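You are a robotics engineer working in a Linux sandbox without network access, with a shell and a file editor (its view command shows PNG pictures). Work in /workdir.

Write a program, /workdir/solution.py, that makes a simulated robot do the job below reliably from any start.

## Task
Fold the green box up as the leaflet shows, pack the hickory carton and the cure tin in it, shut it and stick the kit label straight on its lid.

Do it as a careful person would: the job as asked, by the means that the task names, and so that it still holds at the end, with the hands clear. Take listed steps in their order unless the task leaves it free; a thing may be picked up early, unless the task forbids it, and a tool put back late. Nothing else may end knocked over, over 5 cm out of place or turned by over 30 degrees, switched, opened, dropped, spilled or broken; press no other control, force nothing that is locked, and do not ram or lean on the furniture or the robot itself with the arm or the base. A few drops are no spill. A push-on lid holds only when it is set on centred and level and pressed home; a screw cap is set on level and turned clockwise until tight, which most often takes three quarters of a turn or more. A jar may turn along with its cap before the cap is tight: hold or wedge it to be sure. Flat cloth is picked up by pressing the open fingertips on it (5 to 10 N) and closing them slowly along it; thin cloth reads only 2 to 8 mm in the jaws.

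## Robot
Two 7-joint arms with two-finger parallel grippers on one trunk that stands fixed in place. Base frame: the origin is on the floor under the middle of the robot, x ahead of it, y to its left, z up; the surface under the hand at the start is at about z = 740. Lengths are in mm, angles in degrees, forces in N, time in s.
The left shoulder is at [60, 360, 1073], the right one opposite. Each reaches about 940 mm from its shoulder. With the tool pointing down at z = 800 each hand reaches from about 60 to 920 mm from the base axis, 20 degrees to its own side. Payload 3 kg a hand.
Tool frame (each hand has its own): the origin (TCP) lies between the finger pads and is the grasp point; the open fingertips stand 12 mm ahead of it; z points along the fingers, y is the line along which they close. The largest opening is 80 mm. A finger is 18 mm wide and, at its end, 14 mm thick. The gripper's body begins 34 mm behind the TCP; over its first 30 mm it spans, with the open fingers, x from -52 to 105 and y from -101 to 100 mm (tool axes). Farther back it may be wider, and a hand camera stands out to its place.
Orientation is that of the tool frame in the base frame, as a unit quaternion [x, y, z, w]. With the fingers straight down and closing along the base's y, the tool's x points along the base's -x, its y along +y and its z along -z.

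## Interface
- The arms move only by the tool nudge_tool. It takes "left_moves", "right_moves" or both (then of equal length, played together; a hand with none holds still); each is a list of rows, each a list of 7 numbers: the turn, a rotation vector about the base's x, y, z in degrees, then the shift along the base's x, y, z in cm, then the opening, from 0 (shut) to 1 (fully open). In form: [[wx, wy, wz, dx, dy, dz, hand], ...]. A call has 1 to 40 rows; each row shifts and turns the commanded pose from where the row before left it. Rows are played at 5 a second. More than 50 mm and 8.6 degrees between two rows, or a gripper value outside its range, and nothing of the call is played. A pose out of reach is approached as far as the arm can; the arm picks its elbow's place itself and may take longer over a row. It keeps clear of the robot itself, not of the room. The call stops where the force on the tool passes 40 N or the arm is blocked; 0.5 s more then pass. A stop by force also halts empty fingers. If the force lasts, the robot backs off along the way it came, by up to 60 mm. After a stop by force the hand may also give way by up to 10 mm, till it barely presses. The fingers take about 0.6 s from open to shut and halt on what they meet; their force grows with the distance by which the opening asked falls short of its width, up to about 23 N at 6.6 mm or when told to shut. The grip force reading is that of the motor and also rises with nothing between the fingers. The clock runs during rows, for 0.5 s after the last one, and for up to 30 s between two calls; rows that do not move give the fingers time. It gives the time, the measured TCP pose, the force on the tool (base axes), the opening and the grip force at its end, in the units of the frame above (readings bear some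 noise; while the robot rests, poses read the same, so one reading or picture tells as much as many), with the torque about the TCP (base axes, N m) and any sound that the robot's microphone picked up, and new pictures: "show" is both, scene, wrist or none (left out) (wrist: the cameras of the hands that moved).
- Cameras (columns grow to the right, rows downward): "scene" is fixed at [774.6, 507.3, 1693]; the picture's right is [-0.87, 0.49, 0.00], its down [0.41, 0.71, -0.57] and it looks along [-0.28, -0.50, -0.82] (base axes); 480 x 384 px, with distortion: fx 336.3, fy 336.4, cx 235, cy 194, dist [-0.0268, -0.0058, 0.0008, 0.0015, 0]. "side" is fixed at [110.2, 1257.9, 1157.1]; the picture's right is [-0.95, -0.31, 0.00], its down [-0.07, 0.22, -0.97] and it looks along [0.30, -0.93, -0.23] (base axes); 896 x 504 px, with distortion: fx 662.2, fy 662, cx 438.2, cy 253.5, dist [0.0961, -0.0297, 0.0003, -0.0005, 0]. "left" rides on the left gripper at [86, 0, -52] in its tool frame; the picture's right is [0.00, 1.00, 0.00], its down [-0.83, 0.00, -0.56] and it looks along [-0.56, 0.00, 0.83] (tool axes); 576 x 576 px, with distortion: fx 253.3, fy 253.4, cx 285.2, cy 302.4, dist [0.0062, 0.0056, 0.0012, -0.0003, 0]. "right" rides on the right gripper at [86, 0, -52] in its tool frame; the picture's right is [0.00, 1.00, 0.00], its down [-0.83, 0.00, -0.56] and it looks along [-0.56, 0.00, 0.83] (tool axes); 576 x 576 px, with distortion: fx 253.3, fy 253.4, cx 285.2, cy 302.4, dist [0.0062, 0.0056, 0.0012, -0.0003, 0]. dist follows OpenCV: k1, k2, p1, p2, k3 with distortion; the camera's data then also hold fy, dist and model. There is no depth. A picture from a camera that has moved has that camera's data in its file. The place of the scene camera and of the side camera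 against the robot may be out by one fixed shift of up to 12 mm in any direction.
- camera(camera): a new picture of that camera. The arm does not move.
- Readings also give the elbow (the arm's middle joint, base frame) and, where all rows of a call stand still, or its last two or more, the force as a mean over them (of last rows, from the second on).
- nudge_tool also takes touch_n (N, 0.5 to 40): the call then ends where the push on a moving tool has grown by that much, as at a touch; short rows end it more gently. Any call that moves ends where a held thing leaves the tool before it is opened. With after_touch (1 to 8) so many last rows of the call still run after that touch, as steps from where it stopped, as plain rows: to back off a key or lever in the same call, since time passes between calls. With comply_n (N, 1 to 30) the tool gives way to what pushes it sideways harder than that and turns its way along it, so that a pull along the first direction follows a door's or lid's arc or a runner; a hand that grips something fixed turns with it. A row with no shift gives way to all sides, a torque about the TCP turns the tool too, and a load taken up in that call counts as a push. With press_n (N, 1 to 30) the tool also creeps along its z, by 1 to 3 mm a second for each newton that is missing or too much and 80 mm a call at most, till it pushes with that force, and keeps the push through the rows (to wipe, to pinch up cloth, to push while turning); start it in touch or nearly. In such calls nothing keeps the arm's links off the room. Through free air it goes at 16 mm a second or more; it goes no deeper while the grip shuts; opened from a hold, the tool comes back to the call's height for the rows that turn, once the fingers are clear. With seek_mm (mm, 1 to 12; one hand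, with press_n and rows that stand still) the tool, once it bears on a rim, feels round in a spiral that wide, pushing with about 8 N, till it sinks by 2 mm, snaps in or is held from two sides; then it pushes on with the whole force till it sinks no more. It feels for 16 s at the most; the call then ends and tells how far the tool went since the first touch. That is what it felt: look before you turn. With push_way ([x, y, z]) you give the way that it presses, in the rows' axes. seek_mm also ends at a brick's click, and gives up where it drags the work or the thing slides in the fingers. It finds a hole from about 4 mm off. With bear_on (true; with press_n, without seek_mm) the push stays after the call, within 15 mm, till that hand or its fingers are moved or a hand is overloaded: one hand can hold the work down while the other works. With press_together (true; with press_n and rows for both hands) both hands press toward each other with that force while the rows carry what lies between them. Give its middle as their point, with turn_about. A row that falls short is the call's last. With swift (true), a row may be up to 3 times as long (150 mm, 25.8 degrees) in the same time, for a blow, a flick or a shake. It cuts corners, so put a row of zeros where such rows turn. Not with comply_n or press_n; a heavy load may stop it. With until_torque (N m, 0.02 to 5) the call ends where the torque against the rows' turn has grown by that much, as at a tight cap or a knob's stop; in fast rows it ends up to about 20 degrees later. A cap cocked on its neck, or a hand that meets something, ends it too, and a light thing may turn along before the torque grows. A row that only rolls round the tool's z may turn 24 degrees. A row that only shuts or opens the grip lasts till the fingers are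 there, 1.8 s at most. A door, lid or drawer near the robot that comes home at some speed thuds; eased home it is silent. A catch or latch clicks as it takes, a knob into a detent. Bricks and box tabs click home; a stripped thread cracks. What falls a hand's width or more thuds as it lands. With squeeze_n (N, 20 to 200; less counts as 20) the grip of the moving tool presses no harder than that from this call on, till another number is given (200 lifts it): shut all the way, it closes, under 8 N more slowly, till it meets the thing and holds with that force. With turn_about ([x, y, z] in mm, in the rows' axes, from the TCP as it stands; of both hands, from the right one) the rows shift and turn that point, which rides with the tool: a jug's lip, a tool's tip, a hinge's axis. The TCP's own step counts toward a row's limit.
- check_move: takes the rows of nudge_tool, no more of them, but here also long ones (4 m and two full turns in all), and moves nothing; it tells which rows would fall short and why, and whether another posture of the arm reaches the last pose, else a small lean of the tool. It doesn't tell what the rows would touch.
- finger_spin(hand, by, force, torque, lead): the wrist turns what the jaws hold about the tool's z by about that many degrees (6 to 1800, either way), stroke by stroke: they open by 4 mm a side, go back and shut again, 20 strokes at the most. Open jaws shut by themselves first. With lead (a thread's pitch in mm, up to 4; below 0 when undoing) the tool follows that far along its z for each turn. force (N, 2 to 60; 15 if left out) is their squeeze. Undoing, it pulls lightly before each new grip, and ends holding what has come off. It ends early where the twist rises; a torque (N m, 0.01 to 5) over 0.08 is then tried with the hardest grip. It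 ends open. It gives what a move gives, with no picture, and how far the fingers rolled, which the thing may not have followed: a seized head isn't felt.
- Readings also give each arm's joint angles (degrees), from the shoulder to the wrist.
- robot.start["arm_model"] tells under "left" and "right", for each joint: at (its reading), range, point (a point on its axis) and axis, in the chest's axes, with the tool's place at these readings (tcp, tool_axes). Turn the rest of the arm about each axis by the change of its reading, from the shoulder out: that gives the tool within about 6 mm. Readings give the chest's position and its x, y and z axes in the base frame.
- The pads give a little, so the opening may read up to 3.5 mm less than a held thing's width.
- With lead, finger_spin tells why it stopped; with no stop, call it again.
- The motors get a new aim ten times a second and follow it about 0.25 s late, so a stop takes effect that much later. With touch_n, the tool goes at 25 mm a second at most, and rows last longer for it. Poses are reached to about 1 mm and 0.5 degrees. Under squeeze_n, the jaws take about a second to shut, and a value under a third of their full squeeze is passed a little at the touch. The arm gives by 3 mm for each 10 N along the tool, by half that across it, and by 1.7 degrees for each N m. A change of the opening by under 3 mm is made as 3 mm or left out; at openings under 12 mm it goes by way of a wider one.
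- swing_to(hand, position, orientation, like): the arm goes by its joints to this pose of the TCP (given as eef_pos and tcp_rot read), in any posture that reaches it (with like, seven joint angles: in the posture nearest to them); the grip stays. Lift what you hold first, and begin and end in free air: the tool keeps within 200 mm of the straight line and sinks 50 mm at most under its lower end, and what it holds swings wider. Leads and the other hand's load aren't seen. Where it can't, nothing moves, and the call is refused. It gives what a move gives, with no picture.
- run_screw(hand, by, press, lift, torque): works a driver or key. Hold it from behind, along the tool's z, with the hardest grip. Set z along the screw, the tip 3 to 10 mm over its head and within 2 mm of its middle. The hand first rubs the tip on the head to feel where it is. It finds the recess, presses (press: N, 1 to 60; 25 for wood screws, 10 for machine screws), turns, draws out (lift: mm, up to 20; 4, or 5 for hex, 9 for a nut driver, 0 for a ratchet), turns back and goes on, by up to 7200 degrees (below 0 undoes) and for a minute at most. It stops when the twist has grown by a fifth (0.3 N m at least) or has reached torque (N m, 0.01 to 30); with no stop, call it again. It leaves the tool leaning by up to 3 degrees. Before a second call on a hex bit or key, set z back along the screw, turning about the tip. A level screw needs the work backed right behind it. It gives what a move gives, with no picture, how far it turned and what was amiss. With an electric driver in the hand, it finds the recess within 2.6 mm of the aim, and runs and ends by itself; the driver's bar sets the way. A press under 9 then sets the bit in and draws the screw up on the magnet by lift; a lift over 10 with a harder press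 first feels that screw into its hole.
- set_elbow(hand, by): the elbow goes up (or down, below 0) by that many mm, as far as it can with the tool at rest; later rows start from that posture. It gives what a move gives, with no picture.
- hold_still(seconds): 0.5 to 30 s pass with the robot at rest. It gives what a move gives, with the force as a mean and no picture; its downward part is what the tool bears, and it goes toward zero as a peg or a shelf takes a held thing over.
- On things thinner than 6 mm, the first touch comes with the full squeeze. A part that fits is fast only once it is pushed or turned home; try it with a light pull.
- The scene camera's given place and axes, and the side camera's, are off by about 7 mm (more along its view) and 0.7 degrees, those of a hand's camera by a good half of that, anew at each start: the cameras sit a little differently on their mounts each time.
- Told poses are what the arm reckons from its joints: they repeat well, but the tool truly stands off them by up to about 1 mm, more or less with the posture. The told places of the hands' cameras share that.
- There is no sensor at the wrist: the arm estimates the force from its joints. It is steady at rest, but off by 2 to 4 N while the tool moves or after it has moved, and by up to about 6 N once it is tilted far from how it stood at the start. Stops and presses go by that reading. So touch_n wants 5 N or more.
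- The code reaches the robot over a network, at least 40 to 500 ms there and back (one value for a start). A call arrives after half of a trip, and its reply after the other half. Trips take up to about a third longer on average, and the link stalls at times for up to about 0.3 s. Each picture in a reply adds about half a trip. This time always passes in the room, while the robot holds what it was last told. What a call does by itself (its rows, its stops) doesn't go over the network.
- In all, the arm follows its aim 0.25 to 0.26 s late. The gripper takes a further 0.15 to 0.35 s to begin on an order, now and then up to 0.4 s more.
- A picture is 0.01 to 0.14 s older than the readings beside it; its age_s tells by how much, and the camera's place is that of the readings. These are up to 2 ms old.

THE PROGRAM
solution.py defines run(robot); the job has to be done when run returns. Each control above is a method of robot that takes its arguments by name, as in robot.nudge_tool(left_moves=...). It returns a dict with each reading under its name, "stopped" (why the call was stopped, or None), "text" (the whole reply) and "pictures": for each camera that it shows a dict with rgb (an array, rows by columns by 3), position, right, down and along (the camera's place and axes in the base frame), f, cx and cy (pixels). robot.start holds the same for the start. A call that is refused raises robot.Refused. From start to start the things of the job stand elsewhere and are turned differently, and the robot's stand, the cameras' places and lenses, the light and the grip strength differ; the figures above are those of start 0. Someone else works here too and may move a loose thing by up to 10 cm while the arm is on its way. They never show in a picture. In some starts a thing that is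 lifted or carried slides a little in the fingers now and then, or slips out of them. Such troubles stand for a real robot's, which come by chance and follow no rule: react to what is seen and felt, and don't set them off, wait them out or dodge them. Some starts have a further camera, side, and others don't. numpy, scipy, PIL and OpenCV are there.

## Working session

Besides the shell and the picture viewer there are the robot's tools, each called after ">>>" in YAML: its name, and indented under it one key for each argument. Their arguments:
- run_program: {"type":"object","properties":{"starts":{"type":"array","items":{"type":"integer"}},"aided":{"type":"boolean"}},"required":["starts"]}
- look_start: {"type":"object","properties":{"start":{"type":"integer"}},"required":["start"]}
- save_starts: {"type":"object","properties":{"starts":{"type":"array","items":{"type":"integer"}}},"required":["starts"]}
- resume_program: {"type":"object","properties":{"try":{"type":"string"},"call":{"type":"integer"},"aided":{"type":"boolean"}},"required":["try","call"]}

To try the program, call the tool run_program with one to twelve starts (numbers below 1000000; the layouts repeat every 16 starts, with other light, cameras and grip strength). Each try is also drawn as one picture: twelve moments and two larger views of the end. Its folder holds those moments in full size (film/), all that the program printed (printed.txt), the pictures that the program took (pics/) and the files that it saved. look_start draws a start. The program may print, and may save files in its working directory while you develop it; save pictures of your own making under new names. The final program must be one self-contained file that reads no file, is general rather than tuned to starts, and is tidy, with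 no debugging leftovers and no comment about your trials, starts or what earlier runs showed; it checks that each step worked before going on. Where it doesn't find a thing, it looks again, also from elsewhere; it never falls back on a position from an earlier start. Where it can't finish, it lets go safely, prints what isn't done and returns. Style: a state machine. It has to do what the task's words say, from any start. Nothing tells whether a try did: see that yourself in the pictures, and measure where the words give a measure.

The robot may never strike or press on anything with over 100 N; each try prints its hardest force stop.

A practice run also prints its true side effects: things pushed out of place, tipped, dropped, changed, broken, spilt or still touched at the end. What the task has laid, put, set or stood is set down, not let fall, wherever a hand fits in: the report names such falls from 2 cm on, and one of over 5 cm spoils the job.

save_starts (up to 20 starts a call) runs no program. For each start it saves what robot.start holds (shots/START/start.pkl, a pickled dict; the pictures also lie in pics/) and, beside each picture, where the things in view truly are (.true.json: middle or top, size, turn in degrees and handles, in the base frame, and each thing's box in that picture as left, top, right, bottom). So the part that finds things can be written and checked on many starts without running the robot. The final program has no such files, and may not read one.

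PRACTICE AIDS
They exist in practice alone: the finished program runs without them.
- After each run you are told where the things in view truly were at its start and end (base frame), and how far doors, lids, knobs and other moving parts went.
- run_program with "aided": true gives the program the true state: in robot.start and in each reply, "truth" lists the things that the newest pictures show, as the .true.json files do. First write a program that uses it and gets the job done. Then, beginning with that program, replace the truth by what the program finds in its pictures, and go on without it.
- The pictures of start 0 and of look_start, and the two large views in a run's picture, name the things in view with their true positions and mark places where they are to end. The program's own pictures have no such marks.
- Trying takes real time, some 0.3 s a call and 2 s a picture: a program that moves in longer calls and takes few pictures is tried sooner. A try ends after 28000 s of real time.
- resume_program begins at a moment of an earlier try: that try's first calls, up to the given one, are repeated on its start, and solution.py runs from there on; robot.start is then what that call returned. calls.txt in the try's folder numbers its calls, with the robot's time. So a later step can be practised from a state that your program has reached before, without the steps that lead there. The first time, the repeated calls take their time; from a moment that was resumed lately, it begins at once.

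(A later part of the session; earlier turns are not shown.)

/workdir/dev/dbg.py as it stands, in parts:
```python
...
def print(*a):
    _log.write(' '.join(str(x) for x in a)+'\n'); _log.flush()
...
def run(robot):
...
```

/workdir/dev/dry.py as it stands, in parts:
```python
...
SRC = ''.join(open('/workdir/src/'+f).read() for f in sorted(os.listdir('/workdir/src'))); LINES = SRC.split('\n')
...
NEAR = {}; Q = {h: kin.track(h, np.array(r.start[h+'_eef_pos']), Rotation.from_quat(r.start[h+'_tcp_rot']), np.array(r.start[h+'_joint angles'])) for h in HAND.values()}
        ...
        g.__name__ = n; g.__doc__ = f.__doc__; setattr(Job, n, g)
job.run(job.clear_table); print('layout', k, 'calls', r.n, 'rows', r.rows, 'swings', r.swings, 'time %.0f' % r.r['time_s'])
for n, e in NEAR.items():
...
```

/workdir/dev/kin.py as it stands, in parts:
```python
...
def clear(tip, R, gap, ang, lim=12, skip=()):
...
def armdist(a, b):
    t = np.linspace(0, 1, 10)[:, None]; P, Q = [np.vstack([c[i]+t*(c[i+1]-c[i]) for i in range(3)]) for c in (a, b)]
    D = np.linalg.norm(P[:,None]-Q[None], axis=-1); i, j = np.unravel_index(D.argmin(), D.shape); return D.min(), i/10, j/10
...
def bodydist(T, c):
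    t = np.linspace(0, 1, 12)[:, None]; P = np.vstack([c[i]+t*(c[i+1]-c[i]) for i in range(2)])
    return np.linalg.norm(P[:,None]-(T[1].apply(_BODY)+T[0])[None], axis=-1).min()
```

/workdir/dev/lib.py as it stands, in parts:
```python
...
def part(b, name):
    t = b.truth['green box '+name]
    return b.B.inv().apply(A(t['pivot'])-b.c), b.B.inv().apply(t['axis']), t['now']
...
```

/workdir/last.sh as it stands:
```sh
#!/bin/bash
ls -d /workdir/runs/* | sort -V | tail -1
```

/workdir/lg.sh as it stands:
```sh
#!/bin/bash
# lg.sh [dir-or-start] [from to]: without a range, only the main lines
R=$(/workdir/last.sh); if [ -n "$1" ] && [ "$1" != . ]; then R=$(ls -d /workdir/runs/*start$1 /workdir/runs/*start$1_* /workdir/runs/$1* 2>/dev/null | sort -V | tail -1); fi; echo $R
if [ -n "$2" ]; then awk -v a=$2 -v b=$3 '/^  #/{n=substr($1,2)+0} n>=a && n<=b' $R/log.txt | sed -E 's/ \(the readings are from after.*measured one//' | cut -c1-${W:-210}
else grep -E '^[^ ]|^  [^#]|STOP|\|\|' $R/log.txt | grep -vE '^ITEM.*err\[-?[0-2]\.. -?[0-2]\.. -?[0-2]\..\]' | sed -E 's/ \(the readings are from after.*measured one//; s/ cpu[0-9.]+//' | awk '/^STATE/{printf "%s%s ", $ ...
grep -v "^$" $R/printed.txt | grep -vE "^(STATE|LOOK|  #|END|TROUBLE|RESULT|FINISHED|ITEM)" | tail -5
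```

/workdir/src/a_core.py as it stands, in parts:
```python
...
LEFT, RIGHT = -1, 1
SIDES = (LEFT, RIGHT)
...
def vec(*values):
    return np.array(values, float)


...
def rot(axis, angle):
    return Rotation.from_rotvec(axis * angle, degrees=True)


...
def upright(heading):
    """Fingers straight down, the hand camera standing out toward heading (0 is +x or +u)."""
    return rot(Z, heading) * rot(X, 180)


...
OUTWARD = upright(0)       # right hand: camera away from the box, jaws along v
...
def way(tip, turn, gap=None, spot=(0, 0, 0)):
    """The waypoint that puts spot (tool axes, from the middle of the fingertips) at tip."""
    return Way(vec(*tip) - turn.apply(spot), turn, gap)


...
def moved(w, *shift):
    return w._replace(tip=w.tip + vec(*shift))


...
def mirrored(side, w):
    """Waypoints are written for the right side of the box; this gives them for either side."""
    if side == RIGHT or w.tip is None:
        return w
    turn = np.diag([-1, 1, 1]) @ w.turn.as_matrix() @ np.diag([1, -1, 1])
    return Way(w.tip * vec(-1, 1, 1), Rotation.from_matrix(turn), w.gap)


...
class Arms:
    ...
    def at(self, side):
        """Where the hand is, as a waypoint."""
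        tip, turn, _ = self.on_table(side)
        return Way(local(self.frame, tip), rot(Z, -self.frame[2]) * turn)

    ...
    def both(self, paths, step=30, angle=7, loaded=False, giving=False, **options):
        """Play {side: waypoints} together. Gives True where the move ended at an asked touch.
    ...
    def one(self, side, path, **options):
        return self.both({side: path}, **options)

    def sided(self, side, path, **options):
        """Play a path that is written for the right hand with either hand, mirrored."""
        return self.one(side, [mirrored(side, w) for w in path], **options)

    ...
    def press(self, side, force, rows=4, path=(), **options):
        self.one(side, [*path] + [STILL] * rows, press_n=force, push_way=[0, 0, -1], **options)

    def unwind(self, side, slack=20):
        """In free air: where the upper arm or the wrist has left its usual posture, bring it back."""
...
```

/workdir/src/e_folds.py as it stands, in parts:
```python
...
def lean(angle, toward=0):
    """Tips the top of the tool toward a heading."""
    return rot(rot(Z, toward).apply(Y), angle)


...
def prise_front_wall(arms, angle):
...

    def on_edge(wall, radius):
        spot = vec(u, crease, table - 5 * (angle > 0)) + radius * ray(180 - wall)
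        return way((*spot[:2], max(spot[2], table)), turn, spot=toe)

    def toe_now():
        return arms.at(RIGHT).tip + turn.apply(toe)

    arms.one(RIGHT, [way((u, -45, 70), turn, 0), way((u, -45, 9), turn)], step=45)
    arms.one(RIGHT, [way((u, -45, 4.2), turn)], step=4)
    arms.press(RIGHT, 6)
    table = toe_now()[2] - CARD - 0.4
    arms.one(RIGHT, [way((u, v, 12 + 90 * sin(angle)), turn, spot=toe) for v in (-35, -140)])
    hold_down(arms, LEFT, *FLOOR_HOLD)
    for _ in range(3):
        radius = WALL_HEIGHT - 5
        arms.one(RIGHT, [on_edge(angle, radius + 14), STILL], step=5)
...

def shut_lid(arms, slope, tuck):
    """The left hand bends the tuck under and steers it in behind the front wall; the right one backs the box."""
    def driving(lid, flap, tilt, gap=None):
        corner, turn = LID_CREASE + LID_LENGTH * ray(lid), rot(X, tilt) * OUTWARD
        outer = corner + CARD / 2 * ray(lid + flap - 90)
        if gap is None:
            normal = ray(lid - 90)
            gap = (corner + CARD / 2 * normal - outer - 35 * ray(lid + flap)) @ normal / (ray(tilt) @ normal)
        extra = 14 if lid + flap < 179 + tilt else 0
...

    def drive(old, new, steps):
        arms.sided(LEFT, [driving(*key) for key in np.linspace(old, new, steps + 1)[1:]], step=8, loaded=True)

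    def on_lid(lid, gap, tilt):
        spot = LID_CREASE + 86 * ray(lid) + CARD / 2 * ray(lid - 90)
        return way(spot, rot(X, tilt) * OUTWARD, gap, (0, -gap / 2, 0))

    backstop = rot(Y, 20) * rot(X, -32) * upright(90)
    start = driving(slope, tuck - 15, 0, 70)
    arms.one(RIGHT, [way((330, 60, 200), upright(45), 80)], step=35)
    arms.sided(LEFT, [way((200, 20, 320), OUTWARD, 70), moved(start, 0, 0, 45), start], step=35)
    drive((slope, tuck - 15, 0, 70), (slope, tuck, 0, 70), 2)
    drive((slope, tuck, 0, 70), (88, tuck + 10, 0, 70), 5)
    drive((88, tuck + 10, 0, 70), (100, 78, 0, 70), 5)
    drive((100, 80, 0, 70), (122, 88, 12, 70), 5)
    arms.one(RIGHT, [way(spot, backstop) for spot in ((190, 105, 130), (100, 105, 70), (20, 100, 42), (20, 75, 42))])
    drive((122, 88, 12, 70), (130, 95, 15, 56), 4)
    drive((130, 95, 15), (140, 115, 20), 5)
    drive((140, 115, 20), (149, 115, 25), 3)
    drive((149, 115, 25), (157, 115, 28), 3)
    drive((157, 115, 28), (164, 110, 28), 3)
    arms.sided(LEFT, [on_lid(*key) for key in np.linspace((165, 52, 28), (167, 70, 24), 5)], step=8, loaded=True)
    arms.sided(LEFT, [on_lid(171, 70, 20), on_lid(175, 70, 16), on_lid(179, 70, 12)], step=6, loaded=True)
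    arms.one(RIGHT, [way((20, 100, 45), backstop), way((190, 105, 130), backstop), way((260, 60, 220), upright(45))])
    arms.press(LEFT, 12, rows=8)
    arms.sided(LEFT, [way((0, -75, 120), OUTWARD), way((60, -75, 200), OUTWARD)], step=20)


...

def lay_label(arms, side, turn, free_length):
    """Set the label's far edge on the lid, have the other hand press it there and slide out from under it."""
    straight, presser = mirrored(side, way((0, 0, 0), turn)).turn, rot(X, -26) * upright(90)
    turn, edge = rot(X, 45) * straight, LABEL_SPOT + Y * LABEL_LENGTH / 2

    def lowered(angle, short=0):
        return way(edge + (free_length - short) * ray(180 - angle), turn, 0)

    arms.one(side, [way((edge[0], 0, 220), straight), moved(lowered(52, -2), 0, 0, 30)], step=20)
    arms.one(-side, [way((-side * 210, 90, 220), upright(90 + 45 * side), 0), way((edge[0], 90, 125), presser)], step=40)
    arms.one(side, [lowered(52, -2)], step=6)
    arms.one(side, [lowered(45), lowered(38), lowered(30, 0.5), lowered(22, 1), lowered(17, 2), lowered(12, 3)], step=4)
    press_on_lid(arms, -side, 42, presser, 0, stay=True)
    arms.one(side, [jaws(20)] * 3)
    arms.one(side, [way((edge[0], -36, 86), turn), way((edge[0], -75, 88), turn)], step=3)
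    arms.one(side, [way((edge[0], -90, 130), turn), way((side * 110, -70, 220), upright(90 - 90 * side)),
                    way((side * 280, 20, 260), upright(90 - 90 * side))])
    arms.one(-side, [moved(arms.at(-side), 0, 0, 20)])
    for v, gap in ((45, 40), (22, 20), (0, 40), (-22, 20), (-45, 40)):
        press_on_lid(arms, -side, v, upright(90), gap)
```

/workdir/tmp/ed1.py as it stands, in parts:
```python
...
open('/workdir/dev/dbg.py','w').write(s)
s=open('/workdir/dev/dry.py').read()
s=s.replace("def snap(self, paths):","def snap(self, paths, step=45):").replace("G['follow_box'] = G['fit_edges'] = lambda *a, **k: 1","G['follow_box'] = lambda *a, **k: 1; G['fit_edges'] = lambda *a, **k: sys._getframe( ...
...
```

View /workdir/tmp/a.png

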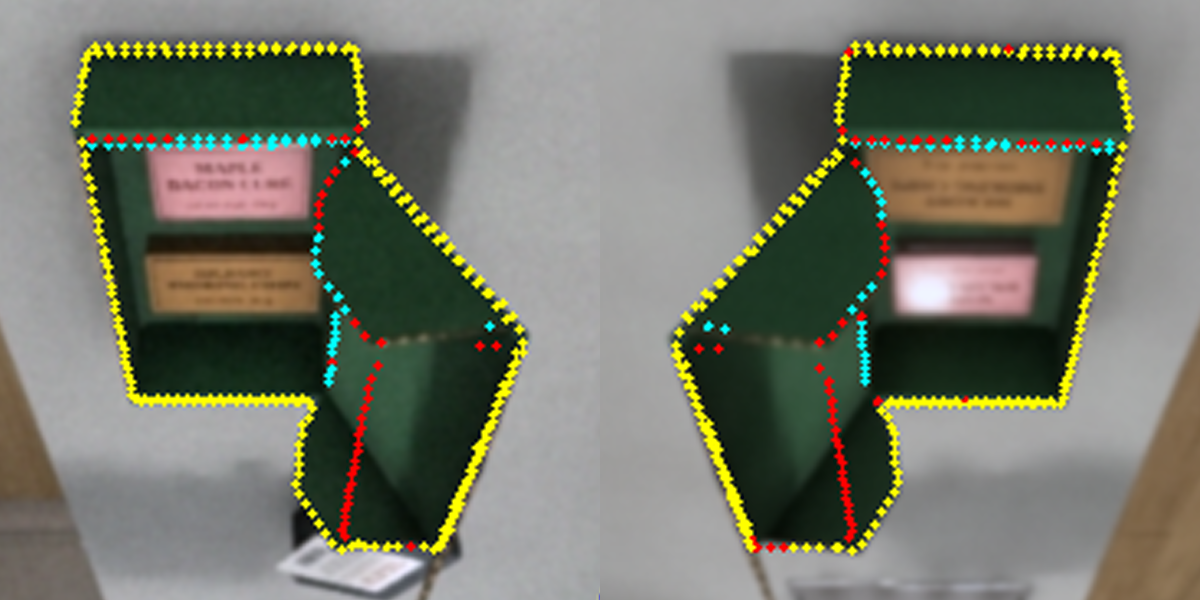

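```bash
cd /workdir; cat dev/kin.py; ls dev/dry_x.py; python3 dev/dry.py 0; python3 dev/dry.py 1; W=400 ./lg.sh 113_start144 340 375 | sed -E 's/Lw=[0-9]+ //; s/RT=[0-9]+ //; s/Rw=[0-9]+ //; s/## .*box\[/box[/'
```

```text
"""offline arm + hand + box model"""
import numpy as np, pickle
from scipy.spatial.transform import Rotation as Rot
np.set_printoptions(precision=1, suppress=True, linewidth=200)
A = lambda *a: np.array(a if len(a) > 1 else a[0], float)
unit = lambda v: A(v)/np.linalg.norm(v)
def frame(z, x):
    z = unit(z); x = A(x); x = unit(x - z*(x@z)); return Rot.from_matrix(np.c_[x, np.cross(z, x), z])
def rot(axis, deg): return Rot.from_rotvec(unit(axis)*deg, degrees=True)
X, Y, Z = np.eye(3)
sind = lambda a: np.sin(np.radians(a)); cosd = lambda a: np.cos(np.radians(a))
M = pickle.load(open('/workdir/shots/13/start.pkl','rb'))['arm_model']
def rod(a, t):
    K = np.array([[0,-a[2],a[1]],[a[2],0,-a[0]],[-a[1],a[0],0]]); return np.eye(3)+np.sin(t)*K+(1-np.cos(t))*K@K
def fk(h, q):
    m = M[h]; R = np.eye(3); p = np.zeros(3); ax = []; pts = []
    for i in range(7):
        a = unit(m['axis'][i]); o = A(m['point'][i]); ax.append(R@a); pts.append(R@o+p+A(0,0,1073))
        Q = rod(a, np.radians(q[i]-m['at'][i])); p = p+R@(o-Q@o); R = R@Q
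    return R@A(m['tcp'])+p+A(0,0,1073), R@A(m['tool_axes']).T, A(ax), A(pts)
def ik(h, p, R, q0=None, n=60):
    m = M[h]; lim = A(m['range']); q = A(m['at'] if q0 is None else q0); mid = lim.mean(1); half = (lim[:,1]-lim[:,0])/2
    for k in range(n):
        t, Q, ax, pts = fk(h, q)
        e = np.r_[(p-t)/300, Rot.from_matrix(R.as_matrix()@Q.T).as_rotvec()]
        J = np.vstack([np.cross(ax, t-pts).T/300, ax.T])
        Ji = J.T@np.linalg.inv(J@J.T+1e-3*np.eye(6))
        g = -((q-mid)/half)**7*0.5; g[2] -= q[2]/400
        dq = Ji@e+(np.eye(7)-np.linalg.pinv(J)@J)@g*(k < n-10)
        dq *= min(1, 0.3/np.abs(dq).max()) if np.abs(dq).max() else 1
        q = np.clip(q+np.degrees(dq), lim[:,0], lim[:,1])
    t, Q, ax, pts = fk(h, q)
    err = np.linalg.norm(p-t)+5*np.degrees(Rot.from_matrix(R.as_matrix()@Q.T).magnitude())
    mar = np.minimum(q-lim[:,0], lim[:,1]-q); mar[3] = min(q[3]-27, 174-q[3])
    return q, err, mar, pts
def cuboid(x, y, z, s=6):
    g = [np.linspace(a, b, max(2, int((b-a)/s)+1)) for a, b in (x, y, z)]
    P = np.stack(np.meshgrid(*g, indexing='ij'), -1); m = np.zeros(P.shape[:3], bool)
    m[[0,-1]] = 1; m[:,[0,-1]] = 1; m[:,:,[0,-1]] = 1
    return P[m]
def cyl(r, z0, z1):
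    return A([[r*np.cos(a), r*np.sin(a), z] for a in np.linspace(0, 2*np.pi, 40) for z in np.arange(z0, z1, 8)])
def hand(gap):
    """point clouds, tool axes from the fingertips' middle"""
    return {'f+': cuboid((-9,9),(gap/2,gap/2+14),(-46,0),4), 'f-': cuboid((-9,9),(-gap/2-14,-gap/2),(-46,0),4),
      'body': cuboid((-31,31),(-101,100),(-112,-46)), 'block': cuboid((-52,-31),(-17,17),(-112,-54)),
      'cam': np.r_[cuboid((80,106),(-14,14),(-80,-50)), cuboid((31,86),(-6,6),(-100,-75))], 'wrist': cyl(50,-290,-112)}
PAN = {'floor': (None, None, None, [(-108,-66.6),(108,-66.6),(108,66.6),(-108,66.6)]),
 'F': ('floor', (0,-66.6), -X, [(-105,-66.6),(105,-66.6),(105,-131.6),(-105,-131.6)]),
 'B': ('floor', (0,66.6), X, [(-105,66.6),(105,66.6),(105,131.6),(-105,131.6)]),
 'lid': ('B', (0,131.6), X, [(-97,131.6),(97,131.6),(97,261),(-97,261)]),
 'tuck': ('lid', (0,261), X, [(-95,261),(95,261),(95,300),(80,320),(-80,320),(-95,300)])}
for s, n in ((-1,'L'),(1,'R')):
    m = lambda P: [(s*u, v) for u, v in P]
    PAN[n+'O'] = ('floor', (s*108.2,0), -s*Y, m([(108.2,-68),(173.3,-68),(173.3,68),(108.2,68)]))
    PAN[n+'T'] = (n+'O', (s*173.3,0), -s*Y, m([(173.3,-66),(180.1,-66),(180.1,66),(173.3,66)]))
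    PAN[n+'I'] = (n+'T', (s*180.1,0), -s*Y, m([(180.1,-64),(243,-61),(243,61),(180.1,64)]))
    PAN[n+'Fe'] = ('F', (s*105,0), -s*Y, m([(105,-70),(168,-70),(168,-118),(156,-128),(105,-130)]))
    PAN[n+'Be'] = ('B', (s*105,0), -s*Y, m([(105,70),(168,70),(168,118),(156,128),(105,130)]))
    PAN[n+'w'] = ('lid', (s*97,0), -s*Y, m([(97,133),(120,141),(143,164),(154,190),(154,235),(97,255)]))
def panels(ang):
    T = {}
    for n, (par, o, ax, poly) in PAN.items():
        if par is None: T[n] = (np.eye(3), np.zeros(3)); continue
        R, p = T[par]; o = A(o[0], o[1], 1.5); Q = rod(ax, np.radians(ang.get(n, 0))); T[n] = (R@Q, p+R@(o-Q@o))
    return T
def pdist(P, poly):
    """distance of points (flat frame) from the 3 mm slab"""
    poly = A(poly); a = poly; b = np.roll(poly, -1, 0); d = b-a; q = P[:,None,:2]-a
    t = np.clip((q*d).sum(-1)/(d*d).sum(-1), 0, 1); e = np.linalg.norm(q-t[...,None]*d, axis=-1).min(1)
    cr = d[:,0]*q[...,1]-d[:,1]*q[...,0]; ins = (cr >= 0).all(1) | (cr <= 0).all(1)
    return np.hypot(np.where(ins, 0, e), P[:,2]-1.5)-1.5
def clear(tip, R, gap, ang, lim=12, skip=()):
    out = []; T = panels(ang)
    for k, C in hand(gap).items():
        P = R.apply(C)+tip
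        if P[:,2].min() < lim and k[0] != 'f': out.append('%s-table %.0f' % (k, P[:,2].min()))
        for n, (Q, p) in T.items():
            if k[0] == 'f' and n in skip: continue
            d = pdist((P-p)@Q, PAN[n][3]).min()
            if d < lim: out.append('%s-%s %.0f' % (k, n, d))
    return out
def handhand(a, b):
    from scipy.spatial import cKDTree
    P, Q = [R.apply(np.vstack(list(hand(g).values())))+t for t, R, g in (a, b)]
    return cKDTree(P).query(Q)[0].min(), np.linalg.norm(a[0]-a[1].apply([0,0,219])-b[0]+b[1].apply([0,0,219]))
def reach(h, path, x, y, yaw):
    """worst error and joint margin over a path of (tip, R) in the box frame"""
    B = rot(Z, yaw); q = None; worst = (99, 0); E = 0; zmin = 999
    for w in path:
        tip, R = w[:2]
        q, err, mar, pts = ik(h, B.apply(tip-R.apply([0,0,12]))+A(x,y,740), B*R, q, 80 if q is None else 25)
        E = max(E, err); worst = min(worst, (mar.min(), mar.argmin()+1)); zmin = min(zmin, pts[4,2]-740)
    return 'err%.0f m%.0f(j%d) wz%.0f' % (E, *worst, zmin)
def track(h, p, R, q, n=4):
    lim = A(M[h]['range']); Rm = R.as_matrix()
    for k in range(n):
        t, Q, ax, pts = fk(h, q)
        e = np.r_[(p-t)/300, Rot.from_matrix(Rm@Q.T).as_rotvec()]
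        if np.abs(e).max() < 2e-3: break
        J = np.vstack([np.cross(ax, t-pts).T/300, ax.T])
        dq = J.T@np.linalg.solve(J@J.T+2e-3*np.eye(6), e); q = np.clip(q+np.degrees(dq), lim[:,0], lim[:,1])
    t, Q, ax, pts = fk(h, q); mar = np.minimum(q-lim[:,0], lim[:,1]-q); mar[3] = min(q[3]-27, 174-q[3])
    return q, np.linalg.norm(p-t)+3*np.degrees(Rot.from_matrix(Rm@Q.T).magnitude()), mar, np.vstack([pts[[3, 5, 6]], t-Q[:,2]*45])
def armdist(a, b):
    t = np.linspace(0, 1, 10)[:, None]; P, Q = [np.vstack([c[i]+t*(c[i+1]-c[i]) for i in range(3)]) for c in (a, b)]
    D = np.linalg.norm(P[:,None]-Q[None], axis=-1); i, j = np.unravel_index(D.argmin(), D.shape); return D.min(), i/10, j/10
_BODY = A([(x, y, z) for x in (-31, 31) for y in (-100, -50, 0, 50, 100) for z in (-112, -46)])
def bodydist(T, c):
    t = np.linspace(0, 1, 12)[:, None]; P = np.vstack([c[i]+t*(c[i+1]-c[i]) for i in range(2)])
    return np.linalg.norm(P[:,None]-(T[1].apply(_BODY)+T[0])[None], axis=-1).min()
layout 0 calls 323 rows 2522 swings 14 time 666
  ease_in                        hands 999 arm 277 margin 16 l j4 err 0 j6 4r fast 1 
  place_blank                    hands 999 arm 286 margin 10 r j4 err 0 j6 4r fast 16 
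  fold_front_wall                hands 999 arm 116 margin 0 r j7 err 24 j6 10r fast 13 l[-49 -5 63 142 8 47 7]
  carry_box<bring_box            hands 999 arm 157 margin 16 l j4 err 0 j6 5r fast 4 
  unpinch<leave_front_wall       hands 999 arm 133 margin 2 l j4 err 1 j6 10l fast 8 
  fold_back_wall                 hands 999 arm 195 margin 8 l j4 err 1 j6 7r fast 8 
  hold_down<fold_back_wall       hands 999 arm 311 margin 28 r j4 err 0 j6 3r fast 7 
  pinch_front_wall<fold_ears     hands 999 arm 356 margin 10 l j4 err 1 j6 4r fast 8 
  fold_back_ear                  hands 999 arm 105 margin 27 l j4 err 1 j6 5r fast 13 
  fold_front_ear                 hands 999 arm  87 margin 7 l j4 err 1 j6 7l fast 13 
  pinch_front_wall<raise_sides   hands 999 arm 361 margin 11 l j4 err 0 j6 7l fast 9 
  raise_side_flap                hands 999 arm  79 margin 16 l j4 err 1 j6 8l fast 12 
  curl_side_flap                 hands 999 arm  98 margin 21 l j4 err 1 j6 12r fast 7 
  seat_side_wall                 hands 999 arm  68 margin 23 l j4 err 1 j6 12l fast 8 
  leave_side_wall                hands 999 arm  85 margin 19 l j4 err 1 j6 15l fast 5 
  look<fold_tuck                 hands 999 arm 277 margin 5 l j4 err 0 j6 23l fast 14 
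  shut_lid                       hands 999 arm  69 margin 24 r j7 err 1 j6 28l fast 13 
  lay_label                      hands 999 arm  77 margin 19 l j4 err 1 j6 1l fast 35 l[-40 21 75 137 -13 17 -28]
  press_on_lid<lay_label         hands 999 arm  77 margin 44 r j4 err 1 j6 27r fast 9 
layout 1 calls 315 rows 2502 swings 11 time 658
  ease_in                        hands 999 arm 277 margin 16 l j4 err 0 j6 7l fast 1 
  fold_front_wall                hands 999 arm 116 margin 0 r j7 err 6 j6 18r fast 13 
  unpinch<leave_front_wall       hands 999 arm 163 margin 9 l j4 err 1 j6 10r fast 11 r[-31 -4 69 155 49 23 -97]
  hold_down<fold_back_wall       hands 999 arm 305 margin 35 r j4 err 0 j6 8r fast 6 
  pinch_front_wall<fold_ears     hands 999 arm 365 margin 11 l j4 err 0 j6 7r fast 9 
  fold_back_ear                  hands 999 arm 105 margin 27 l j4 err 1 j6 7r fast 12 
  fold_front_ear                 hands 999 arm  89 margin 7 l j4 err 1 j6 12l fast 14 
  look<fold_ears                 hands 999 arm 354 margin 16 l j4 err 0 j6 32r fast 10 r[-31 -12 67 152 52 33 -98]
  carry_box<bring_box            hands 999 arm 180 margin 16 l j4 err 0 j6 7l fast 3 
  pinch_front_wall<raise_sides   hands 999 arm 361 margin 11 l j4 err 0 j6 7l fast 9 
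  raise_side_flap                hands 999 arm  79 margin 16 l j4 err 1 j6 8l fast 12 
  curl_side_flap                 hands 999 arm  98 margin 21 l j4 err 1 j6 12r fast 7 
  seat_side_wall                 hands 999 arm  68 margin 23 l j4 err 1 j6 12l fast 8 
  leave_side_wall                hands 999 arm  85 margin 19 l j4 err 1 j6 15l fast 5 
  shut_lid                       hands 999 arm  77 margin 27 l j4 err 1 j6 12l fast 12 
  lay_label                      hands 999 arm  75 margin 29 r j4 err 1 j6 23r fast 20 
  press_on_lid<lay_label         hands 999 arm  75 margin 40 l j4 err 1 j6 24l fast 8 
/workdir/runs/113_start144
  #340 swing_to (array([8, 10, 8, 132, 0, 50, -54]), array([34, -18, -23, 132, 15, 60, -85]))
STATE stick_label #340 t=871
  #341 face_label:1824 t=874 | r[439.7 -760.9 340.2] F[0 1 -1] g79.9 box[496 22] y-70 label[393.0 -382.0 75.0] y-61.0 t0
  #342 face_label:1825 t=877 | l[440.1 1.4 280.2] F[-2 -2 -0] g79.7 box[496 22] y-70 label[393.0 -382.0 75.0] y-61.0 t0
  #343 snap:1478 t=881 | l[31.3 -0.2 204.9] F[-2 -1 1] g79.7 box[-304 283] y-9
  #344 peel_label:1379 t=883 | l[0.1 -29.4 99.4] F[-1 -0 -0] g79.7 box[-304 284] y-9 label[0.2 -0.8 75.0] y0.3 t0
  #345 peel_label:1380 t=886 | l[0.7 -17.8 71.6] F[-1 -2 1] g79.7 box[-304 284] y-9 label[0.2 -0.8 75.0] y0.3 t0
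  #346 peel_label:1381 t=890 | l[-0.1 11.7 96.2] F[-1 -1 -0] g79.7 box[-304 284] y-9 label[1.2 11.2 93.0] y0.3 t0
  #347 peel_label:1382 t=893 | l[0.4 -27.8 88.0] F[0 2 1] g0.4 box[-304 284] y-9 label[0.6 8.1 94.0] y0.3 t0
  #348 peel_label:1383 t=894 | l[-0.7 -24.7 102.7] F[-1 -0 -2] g0.4 box[-304 284] y-9 label[-0.7 9.9 101.0] y0.3 t23
  #349 peel_label:1384 t=896 | l[0.4 -12.6 140.0] F[-0 0 -0] g0.4 box[-304 284] y-9 label[0.8 12.6 120.0] y0.3 t55
  #350 peel_label:1385 t=899 | l[29.9 0.3 205.0] F[-1 -1 0] g0.4 box[-304 284] y-9 label[30.3 -0.2 173.0] y0.3 t90
  #351 snap:1478 t=900 | l[29.8 0.2 205.1] F[-1 -1 0] g0.4 box[-304 284] y-9
  #352 lay_label:1407 t=907 | l[19.3 1.3 171.0] F[-2 0 0] g0.4 box[2 -1] y0 label[20.3 18.2 143.0] y0.4 t56
  #353 lay_label:1408 t=913 | r[21.0 90.1 124.9] F[-1 -2 -0] g0.0 box[2 -1] y0 label[20.3 18.2 143.0] y0.4 t55
  #354 lay_label:1409 t=915 | l[19.3 0.9 139.6] F[-1 0 1] g0.4 box[2 -1] y0 label[19.7 19.5 113.0] y0.4 t51
  #355 lay_label:1410 t=919 | l[18.8 -27.5 85.6] F[-1 -1 1] g0.4 box[2 -1] y0 label[20.1 5.5 85.0] y-0.6 t14
  #356 press_on_lid:1391 t=921 | r[18.3 42.6 73.2] F[-2 -0 -1] g0.0 box[2 -1] y0 label[19.1 5.9 85.0] y-0.6 t14
  #357 press_on_lid:1392 t=922 | r[18.4 42.6 72.5] F[-1 -2 -1] g0.0 TOUCH box[2 -1] y0 label[19.1 5.9 85.0] y-0.6 t14
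  #358 press_on_lid:1394 t=924 | r[18.4 42.7 72.3] F[1 -6 9] g0.0 box[2 -1] y0 label[19.4 6.8 85.0] y-0.6 t14
  #359 lay_label:1412 t=925 | l[18.7 -27.3 85.7] F[-2 -0 1] g20.4 box[2 -1] y0 label[19.4 3.6 80.0] y-0.6 t15
  #360 lay_label:1413 t=929 | l[18.7 -74.1 87.8] F[-1 1 1] g20.4 box[2 -1] y0 label[19.3 0.5 67.0] y-0.6 t1
  #361 lay_label:1414 t=932 | l[-56.7 -78.6 181.1] F[-0 -0 -1] g20.4 J[40 -6 -0 154 -38 16 0][41 46 -6 85 12 75 -170] || left hand out of reach, approached as far as the arm can: row 7 (row 7: the arm would meet the other arm; short by 6.0 mm and 2.0 degrees) box[2 -1] y0 label[19.3 0.5 67.0] y-0.6 t1
TROUBLE stick_label out of reach
stick_label: out of reach
  #362 let_go:1468 t=934 | l[402.5 50.9 183.2] F[-0 -0 -1] g44.4 J[40 -6 -0 154 -38 17 1][41 46 -6 85 12 75 -170] || left hand out of reach, approached as far as the arm can: row 4 (row 4: the arm would meet the other arm; short by 15.0 mm and 0.0 degrees) box[496 22] y-70
letting go: out of reach
  #363 let_go:1468 t=937 | r[562.6 28.5 285.9] F[-2 -0 -1] g23.9 box[495 25] y-70
STATE stick_label #363 t=937
  #364 snap:1478 t=942 | l[-250.6 19.8 359.0] F[-1 -3 0] g79.9 | r[250.5 19.7 358.9] F[-1 -2 -1] g79.9 box[-1 -1] y20
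LOOK #364 q=0.94 [496 28 -70] cpu0.1 err[1.3 2.5 0.2] F=90 B=90 lid=90 tk=90
  #365 swing_to (array([2, 10, 8, 133, 0, 50, -78]), array([6, -17, -3, 133, 21, 64, -96]))
  #366 swing_to (array([8, 10, 8, 132, 0, 50, -86]), array([16, -16, -6, 132, 20, 62, -89]))
  #367 face_label:1824 t=950 | r[440.4 -758.9 340.0] F[-1 1 -1] g79.9 box[495 25] y-70 label[502.0 9.0 66.0] y-70.0 t2
  #368 face_label:1825 t=953 | l[440.7 1.3 280.8] F[-2 -0 -1] g79.9 box[495 25] y-70 label[502.0 9.0 66.0] y-70.0 t2
  #369 snap:1478 t=957 | l[30.6 -0.8 204.8] F[-2 -1 -0] g79.9 box[-308 284] y-9
  #370 snap:1478 t=960 | l[559.5 -200.7 300.4] F[-2 -0 0] g79.9 box[495 25] y-70
  #371 snap:1478 t=962 | l[459.6 -79.5 299.8] F[-0 -2 0] g79.9 box[495 25] y-70
TROUBLE stick_label the label is not where it was
stick_label: the label is not where it was
  #372 swing_to (array([-54, 10, 8, 116, 0, 50, -136]), array([-11, -0, -35, 116, -0, 65, -136]))
STATE stick_label #372 t=965
  #373 snap:1478 t=968 | l[-249.9 19.6 360.4] F[0 -1 1] g79.9 | r[248.7 19.2 359.7] F[0 -2 -1] g79.9 box[3 -1] y20
LOOK #373 q=0.91 [496 28 -70] cpu0.1 err[1.3 2.9 0.3] F=90 B=90 lid=90 tk=90
  #374 face_label:1824 t=973 | r[440.7 -760.2 340.8] F[-2 2 0] g79.9 box[495 25] y-70 label[502.0 9.0 66.0] y-70.0 t2
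  #375 face_label:1825 t=976 | l[440.4 1.0 279.6] F[-1 -0 -1] g79.9 box[495 25] y-70 label[502.0 9.0 66.0] y-70.0 t2ls: cannot access 'dev/dry_x.py': No such file or directory
```

```bash
cd /workdir; cat > dev/part.py <<'EOF'
"""part.py: exec this to get the dry-run robot; trial(pose, fn) plays fn(arms) from the lookouts"""
import sys
_src = open('/workdir/dev/dry.py').read(); sys.argv = [sys.argv[0], '0'] + sys.argv[1:]
exec(_src[:_src.index('job.run(job.clear_table)')])
def trial(pose, fn, keys=None):
    a = job.arms; a.frame = vec(np.clip(pose[0], 420, 600), np.clip(pose[1], 0, 210), -90)
    a.both({s: [mirrored(s, way((250, 20, 360), lean(20) * OUTWARD, 80))] for s in SIDES}, 45, 8)
    for s in SIDES: a.unwind(s, 0)
    NEAR.clear(); a.frame = vec(*pose); fn(a)
    E = [e for n, e in NEAR.items() if not keys or any(k in n for k in keys)]
    w = min(E, key=lambda e: e['j6']); m = min(E, key=lambda e: e['joint'])
    return 'hands%3.0f arm%3.0f j6 %2.0f%s m%2.0f(%s) err%.0f j3 %3.0f' % (min(e['hands'] for e in E), min(e['arm'] for e in E), w['j6'], w.get('j6h'), m['joint'], m['j'], max(e['err'] for e in E), max(abs(e['j3']) for e in E))
EOF
cat > tmp/t1.py <<'EOF'
exec(open('/workdir/dev/part.py').read())
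import inspect
i = SRC.index('def shut_lid'); j = SRC.index('# ---', i); base = SRC[i:j]
def variant(side, u, tiltY, tiltX):
    s = base.replace('arms.sided(LEFT', 'arms.sided(%d' % side).replace('arms.one(RIGHT', 'arms.sided(%d' % -side).replace('arms.press(LEFT', 'arms.press(%d' % side)
    s = s.replace('rot(Y, 20) * rot(X, -32)', 'rot(Y, %d) * rot(X, %d)' % (tiltY, -tiltX)).replace('(20, 100, 42), (20, 75, 42)', '(%d, 100, 42), (%d, 75, 42)' % (u, u)).replace('(20, 100, 45)', '(%d, 100, 45)' % u)
    g = dict(G); exec(s, g); return lambda a: g['shut_lid'](a, 63, 52)
for pose, side in (((503, 21, -70), -1), ((467, 20, -70), -1), ((500, 50, -90), -1), ((525, 50, -90), -1), ((500, 20, -70), 1), ((475, 20, -70), 1)):
    for u, ty, tx in ((20, 20, 32), (40, 20, 32), (35, 26, 32)):
        print(pose, side, u, ty, tx, trial(pose, variant(side, u, ty, tx)), flush=True)
EOF
time python3 tmp/t1.py
```

```text
(503, 21, -70) -1 20 20 32 hands999 arm 69 j6 28l m24(r j7) err1 j3  53
(503, 21, -70) -1 40 20 32 hands999 arm 85 j6 28l m24(r j7) err1 j3  53
(503, 21, -70) -1 35 26 32 hands999 arm 94 j6 28l m21(r j7) err1 j3  53
(467, 20, -70) -1 20 20 32 hands999 arm 68 j6 29l m24(r j7) err1 j3  65
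(467, 20, -70) -1 40 20 32 hands999 arm 84 j6 29l m24(r j7) err1 j3  65
(467, 20, -70) -1 35 26 32 hands999 arm 93 j6 29l m20(r j7) err1 j3  65
(500, 50, -90) -1 20 20 32 hands999 arm 77 j6 16l m28(l j4) err1 j3  47
(500, 50, -90) -1 40 20 32 hands999 arm 92 j6 16l m28(l j4) err1 j3  47
(500, 50, -90) -1 35 26 32 hands999 arm 99 j6 16l m27(r j7) err1 j3  47
(525, 50, -90) -1 20 20 32 hands999 arm 78 j6 14l m31(l j4) err1 j3  41
(525, 50, -90) -1 40 20 32 hands999 arm 93 j6 14l m31(l j4) err1 j3  41
(525, 50, -90) -1 35 26 32 hands999 arm100 j6 14l m29(r j7) err1 j3  41
(500, 20, -70) 1 20 20 32 hands999 arm 73 j6  2r m17(l j4) err1 j3  33
(500, 20, -70) 1 40 20 32 hands999 arm 88 j6  2r m17(l j4) err1 j3  33
(500, 20, -70) 1 35 26 32 hands999 arm 94 j6  2r m17(l j4) err1 j3  33
(475, 20, -70) 1 20 20 32 hands999 arm 71 j6  6r m13(l j4) err1 j3  37
(475, 20, -70) 1 40 20 32 hands999 arm 86 j6  6r m13(l j4) err1 j3  37
(475, 20, -70) 1 35 26 32 hands999 arm 92 j6  6r m13(l j4) err1 j3  37
real	0m3.099s
user	0m3.239s
sys	0m0.043s
```

```bash
cd /workdir; grep -h "would meet the other arm" runs/*/log.txt | grep -o "^  #[0-9]* [a-z_]*.*J\[[^]]*\]\[[^]]*\]" | sed -E 's/t=.*J\[/J[/' | sort -u | awk '{print}' > tmp/meet.txt; wc -l tmp/meet.txt; cat > tmp/t2.py <<'EOF'
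import sys,re; sys.path.insert(0,'/workdir/dev'); import kin, numpy as np
from scipy.spatial.transform import Rotation as Rot
for l in open('/workdir/tmp/meet.txt'):
    a,b=[np.array(x.split(),float) for x in re.findall(r'\[([^]]*)\]',l)[-2:]]
    C=[];T=[]
    for h,q in (('left',a),('right',b)):
        t,Q,ax,pts=kin.fk(h,q); C.append(np.vstack([pts[[3,5,6]],t-Q[:,2]*45])); T.append((t+Q[:,2]*12,Rot.from_matrix(Q),80))
    print(l.split()[1].split(':')[0], 'armdist %.0f at %.1f %.1f'%kin.armdist(*C), 'body %.0f %.0f'%(kin.bodydist(T[0],C[1]),kin.bodydist(T[1],C[0])))
EOF
python3 tmp/t2.py | sort | uniq | head -50
```

```text
24 tmp/meet.txt
crease_back_wall armdist 179 at 0.9 2.7 body 191 133
crease_back_wall armdist 182 at 0.9 2.9 body 199 133
crease_back_wall armdist 185 at 0.9 2.9 body 198 141
hold_by_tuck armdist 195 at 0.9 2.9 body 264 97
lay_label armdist 171 at 1.9 0.6 body 90 203
lay_label armdist 180 at 1.9 0.7 body 90 211
lay_label armdist 187 at 0.7 1.9 body 226 95
let_go armdist 173 at 1.9 0.6 body 91 202
let_go armdist 178 at 0.4 1.5 body 237 151
let_go armdist 183 at 2.5 0.7 body 96 178
let_go armdist 187 at 1.9 0.7 body 97 209
raise_side_flap armdist 201 at 1.5 2.9 body 205 101
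raise_side_flap armdist 214 at 1.5 2.9 body 214 115
shut_lid armdist 143 at 2.2 0.6 body 94 190
shut_lid armdist 144 at 2.1 0.6 body 91 186
shut_lid armdist 145 at 2.1 0.6 body 92 185
shut_lid armdist 150 at 1.9 0.6 body 90 178
shut_lid armdist 164 at 2.3 0.6 body 91 182
shut_lid armdist 169 at 2.6 0.7 body 89 173
shut_lid armdist 176 at 2.6 0.7 body 93 178
shut_lid armdist 176 at 2.6 0.7 body 95 179
shut_lid armdist 183 at 2.5 0.7 body 95 177
unpinch armdist 172 at 1.8 2.9 body 137 85
unpinch armdist 183 at 1.6 2.9 body 188 90
```

```bash
cd /workdir; cat > tmp/t3.py <<'EOF'
exec(open('/workdir/dev/part.py').read())
i = SRC.index('def lay_label'); j = SRC.index('# ---', i); base = SRC[i:j]
old = base[base.index('    arms.one(side, [way((edge[0], -90, 130)'):base.index('    arms.one(-side, [moved(arms.at(-side), 0, 0, 20)])')]
def variant(side, new, pres='rot(X, -26) * upright(90)'):
    s = base.replace(old, '    retreat(arms, side, edge, turn, straight)\n').replace('rot(X, -26) * upright(90)', pres)
    g = dict(G); exec(s+'\ndef retreat(arms, side, edge, turn, straight):\n    '+new, g); return lambda a: g['lay_label'](a, side, OUTWARD, 89)
V = {'old': 'arms.one(side, [way((edge[0], -90, 130), turn), way((side * 110, -70, 220), upright(90 - 90 * side)), way((side * 280, 20, 260), upright(90 - 90 * side))])',
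 'a': 'arms.one(side, [way((edge[0], -85, 105), turn), way((side * 170, -85, 120), rot(X, 20) * straight), way((side * 280, 0, 240), straight)])',
 'b': 'arms.one(side, [way((edge[0], -80, 100), turn), way((side * 150, -70, 110), rot(X, 15) * straight), way((side * 280, 0, 240), straight)])',
 'c': 'arms.one(side, [way((edge[0], -80, 100), turn), way((side * 190, -60, 120), straight), way((side * 280, 0, 240), straight)])'}
for pose, side in (((503, 21, -70), -1), ((467, 20, -70), -1), ((500, 50, -90), 1), ((525, 50, -90), 1), ((475, 50, -90), 1)):
    for k, v in V.items():
        f = variant(side, v)
        print(pose, side, k, trial(pose, f, ['retreat']), '|', trial(pose, f, ['lay_label']) if k == 'old' else '', flush=True)
    for p in ('rot(X, -32) * upright(90)', 'lean(-12 * side) * rot(X, -26) * upright(90)'):
        print('   ', p, trial(pose, variant(side, V['b'], p), ['lay_label']))
EOF
time python3 tmp/t3.py
```

```text
(503, 21, -70) -1 old hands999 arm 91 j6 32l m19(l j4) err1 j3  24 | hands999 arm 75 j6 27r m39(r j4) err1 j3  31
(503, 21, -70) -1 a hands999 arm117 j6 17l m 6(l j4) err1 j3  22 | 
(503, 21, -70) -1 b hands999 arm109 j6 17l m 9(l j4) err0 j3  21 | 
(503, 21, -70) -1 c hands999 arm104 j6 18l m11(l j4) err1 j3  22 | 
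    rot(X, -32) * upright(90) hands999 arm 72 j6 27r m26(r j4) err1 j3  31
    lean(-12 * side) * rot(X, -26) * upright(90) hands999 arm 70 j6 27r m40(l j4) err1 j3  31
(467, 20, -70) -1 old hands999 arm 97 j6 31l m13(l j4) err1 j3  35 | hands999 arm 75 j6 25r m34(l j4) err1 j3  39
(467, 20, -70) -1 a hands999 arm120 j6 16l m 1(l j4) err1 j3  33 | 
(467, 20, -70) -1 b hands999 arm110 j6 15l m 4(l j4) err1 j3  32 | 
(467, 20, -70) -1 c hands999 arm105 j6 17l m 6(l j4) err1 j3  33 | 
    rot(X, -32) * upright(90) hands999 arm 89 j6 25r m34(l j4) err1 j3  39
    lean(-12 * side) * rot(X, -26) * upright(90) hands999 arm 70 j6 24r m34(l j4) err1 j3  39
(500, 50, -90) 1 old hands999 arm 95 j6 23r m29(r j4) err1 j3  11 | hands999 arm 76 j6 25l m39(r j4) err1 j3  26
(500, 50, -90) 1 a hands999 arm122 j6 11r m16(r j4) err1 j3  10 | 
(500, 50, -90) 1 b hands999 arm109 j6 13r m21(r j4) err1 j3  13 | 
(500, 50, -90) 1 c hands999 arm103 j6 14r m23(r j4) err1 j3  19 | 
    rot(X, -32) * upright(90) hands999 arm 89 j6 25l m39(r j4) err1 j3  26
    lean(-12 * side) * rot(X, -26) * upright(90) hands999 arm 72 j6 25l m39(r j4) err1 j3  28
(525, 50, -90) 1 old hands999 arm 94 j6 22r m32(r j4) err1 j3   7 | hands999 arm 75 j6 25r m42(r j4) err1 j3  25
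(525, 50, -90) 1 a hands999 arm122 j6 10r m20(r j4) err1 j3   8 | 
(525, 50, -90) 1 b hands999 arm108 j6 13r m25(r j4) err1 j3  12 | 
(525, 50, -90) 1 c hands999 arm103 j6 14r m27(r j4) err1 j3  17 | 
    rot(X, -32) * upright(90) hands999 arm 89 j6 25r m42(r j4) err1 j3  25
    lean(-12 * side) * rot(X, -26) * upright(90) hands999 arm 72 j6 25r m42(r j4) err1 j3  28
(475, 50, -90) 1 old hands999 arm 96 j6 23r m26(r j4) err1 j3  18 | hands999 arm 76 j6 23l m36(l j4) err1 j3  29
(475, 50, -90) 1 a hands999 arm122 j6 11r m13(r j4) err1 j3  18 | 
(475, 50, -90) 1 b hands999 arm109 j6 12r m17(r j4) err1 j3  17 | 
(475, 50, -90) 1 c hands999 arm103 j6 15r m20(r j4) err1 j3  21 | 
    rot(X, -32) * upright(90) hands999 arm 90 j6 23l m36(l j4) err1 j3  29
    lean(-12 * side) * rot(X, -26) * upright(90) hands999 arm 72 j6 23l m36(l j4) err1 j3  29
real	0m5.615s
user	0m5.770s
sys	0m0.036s
```

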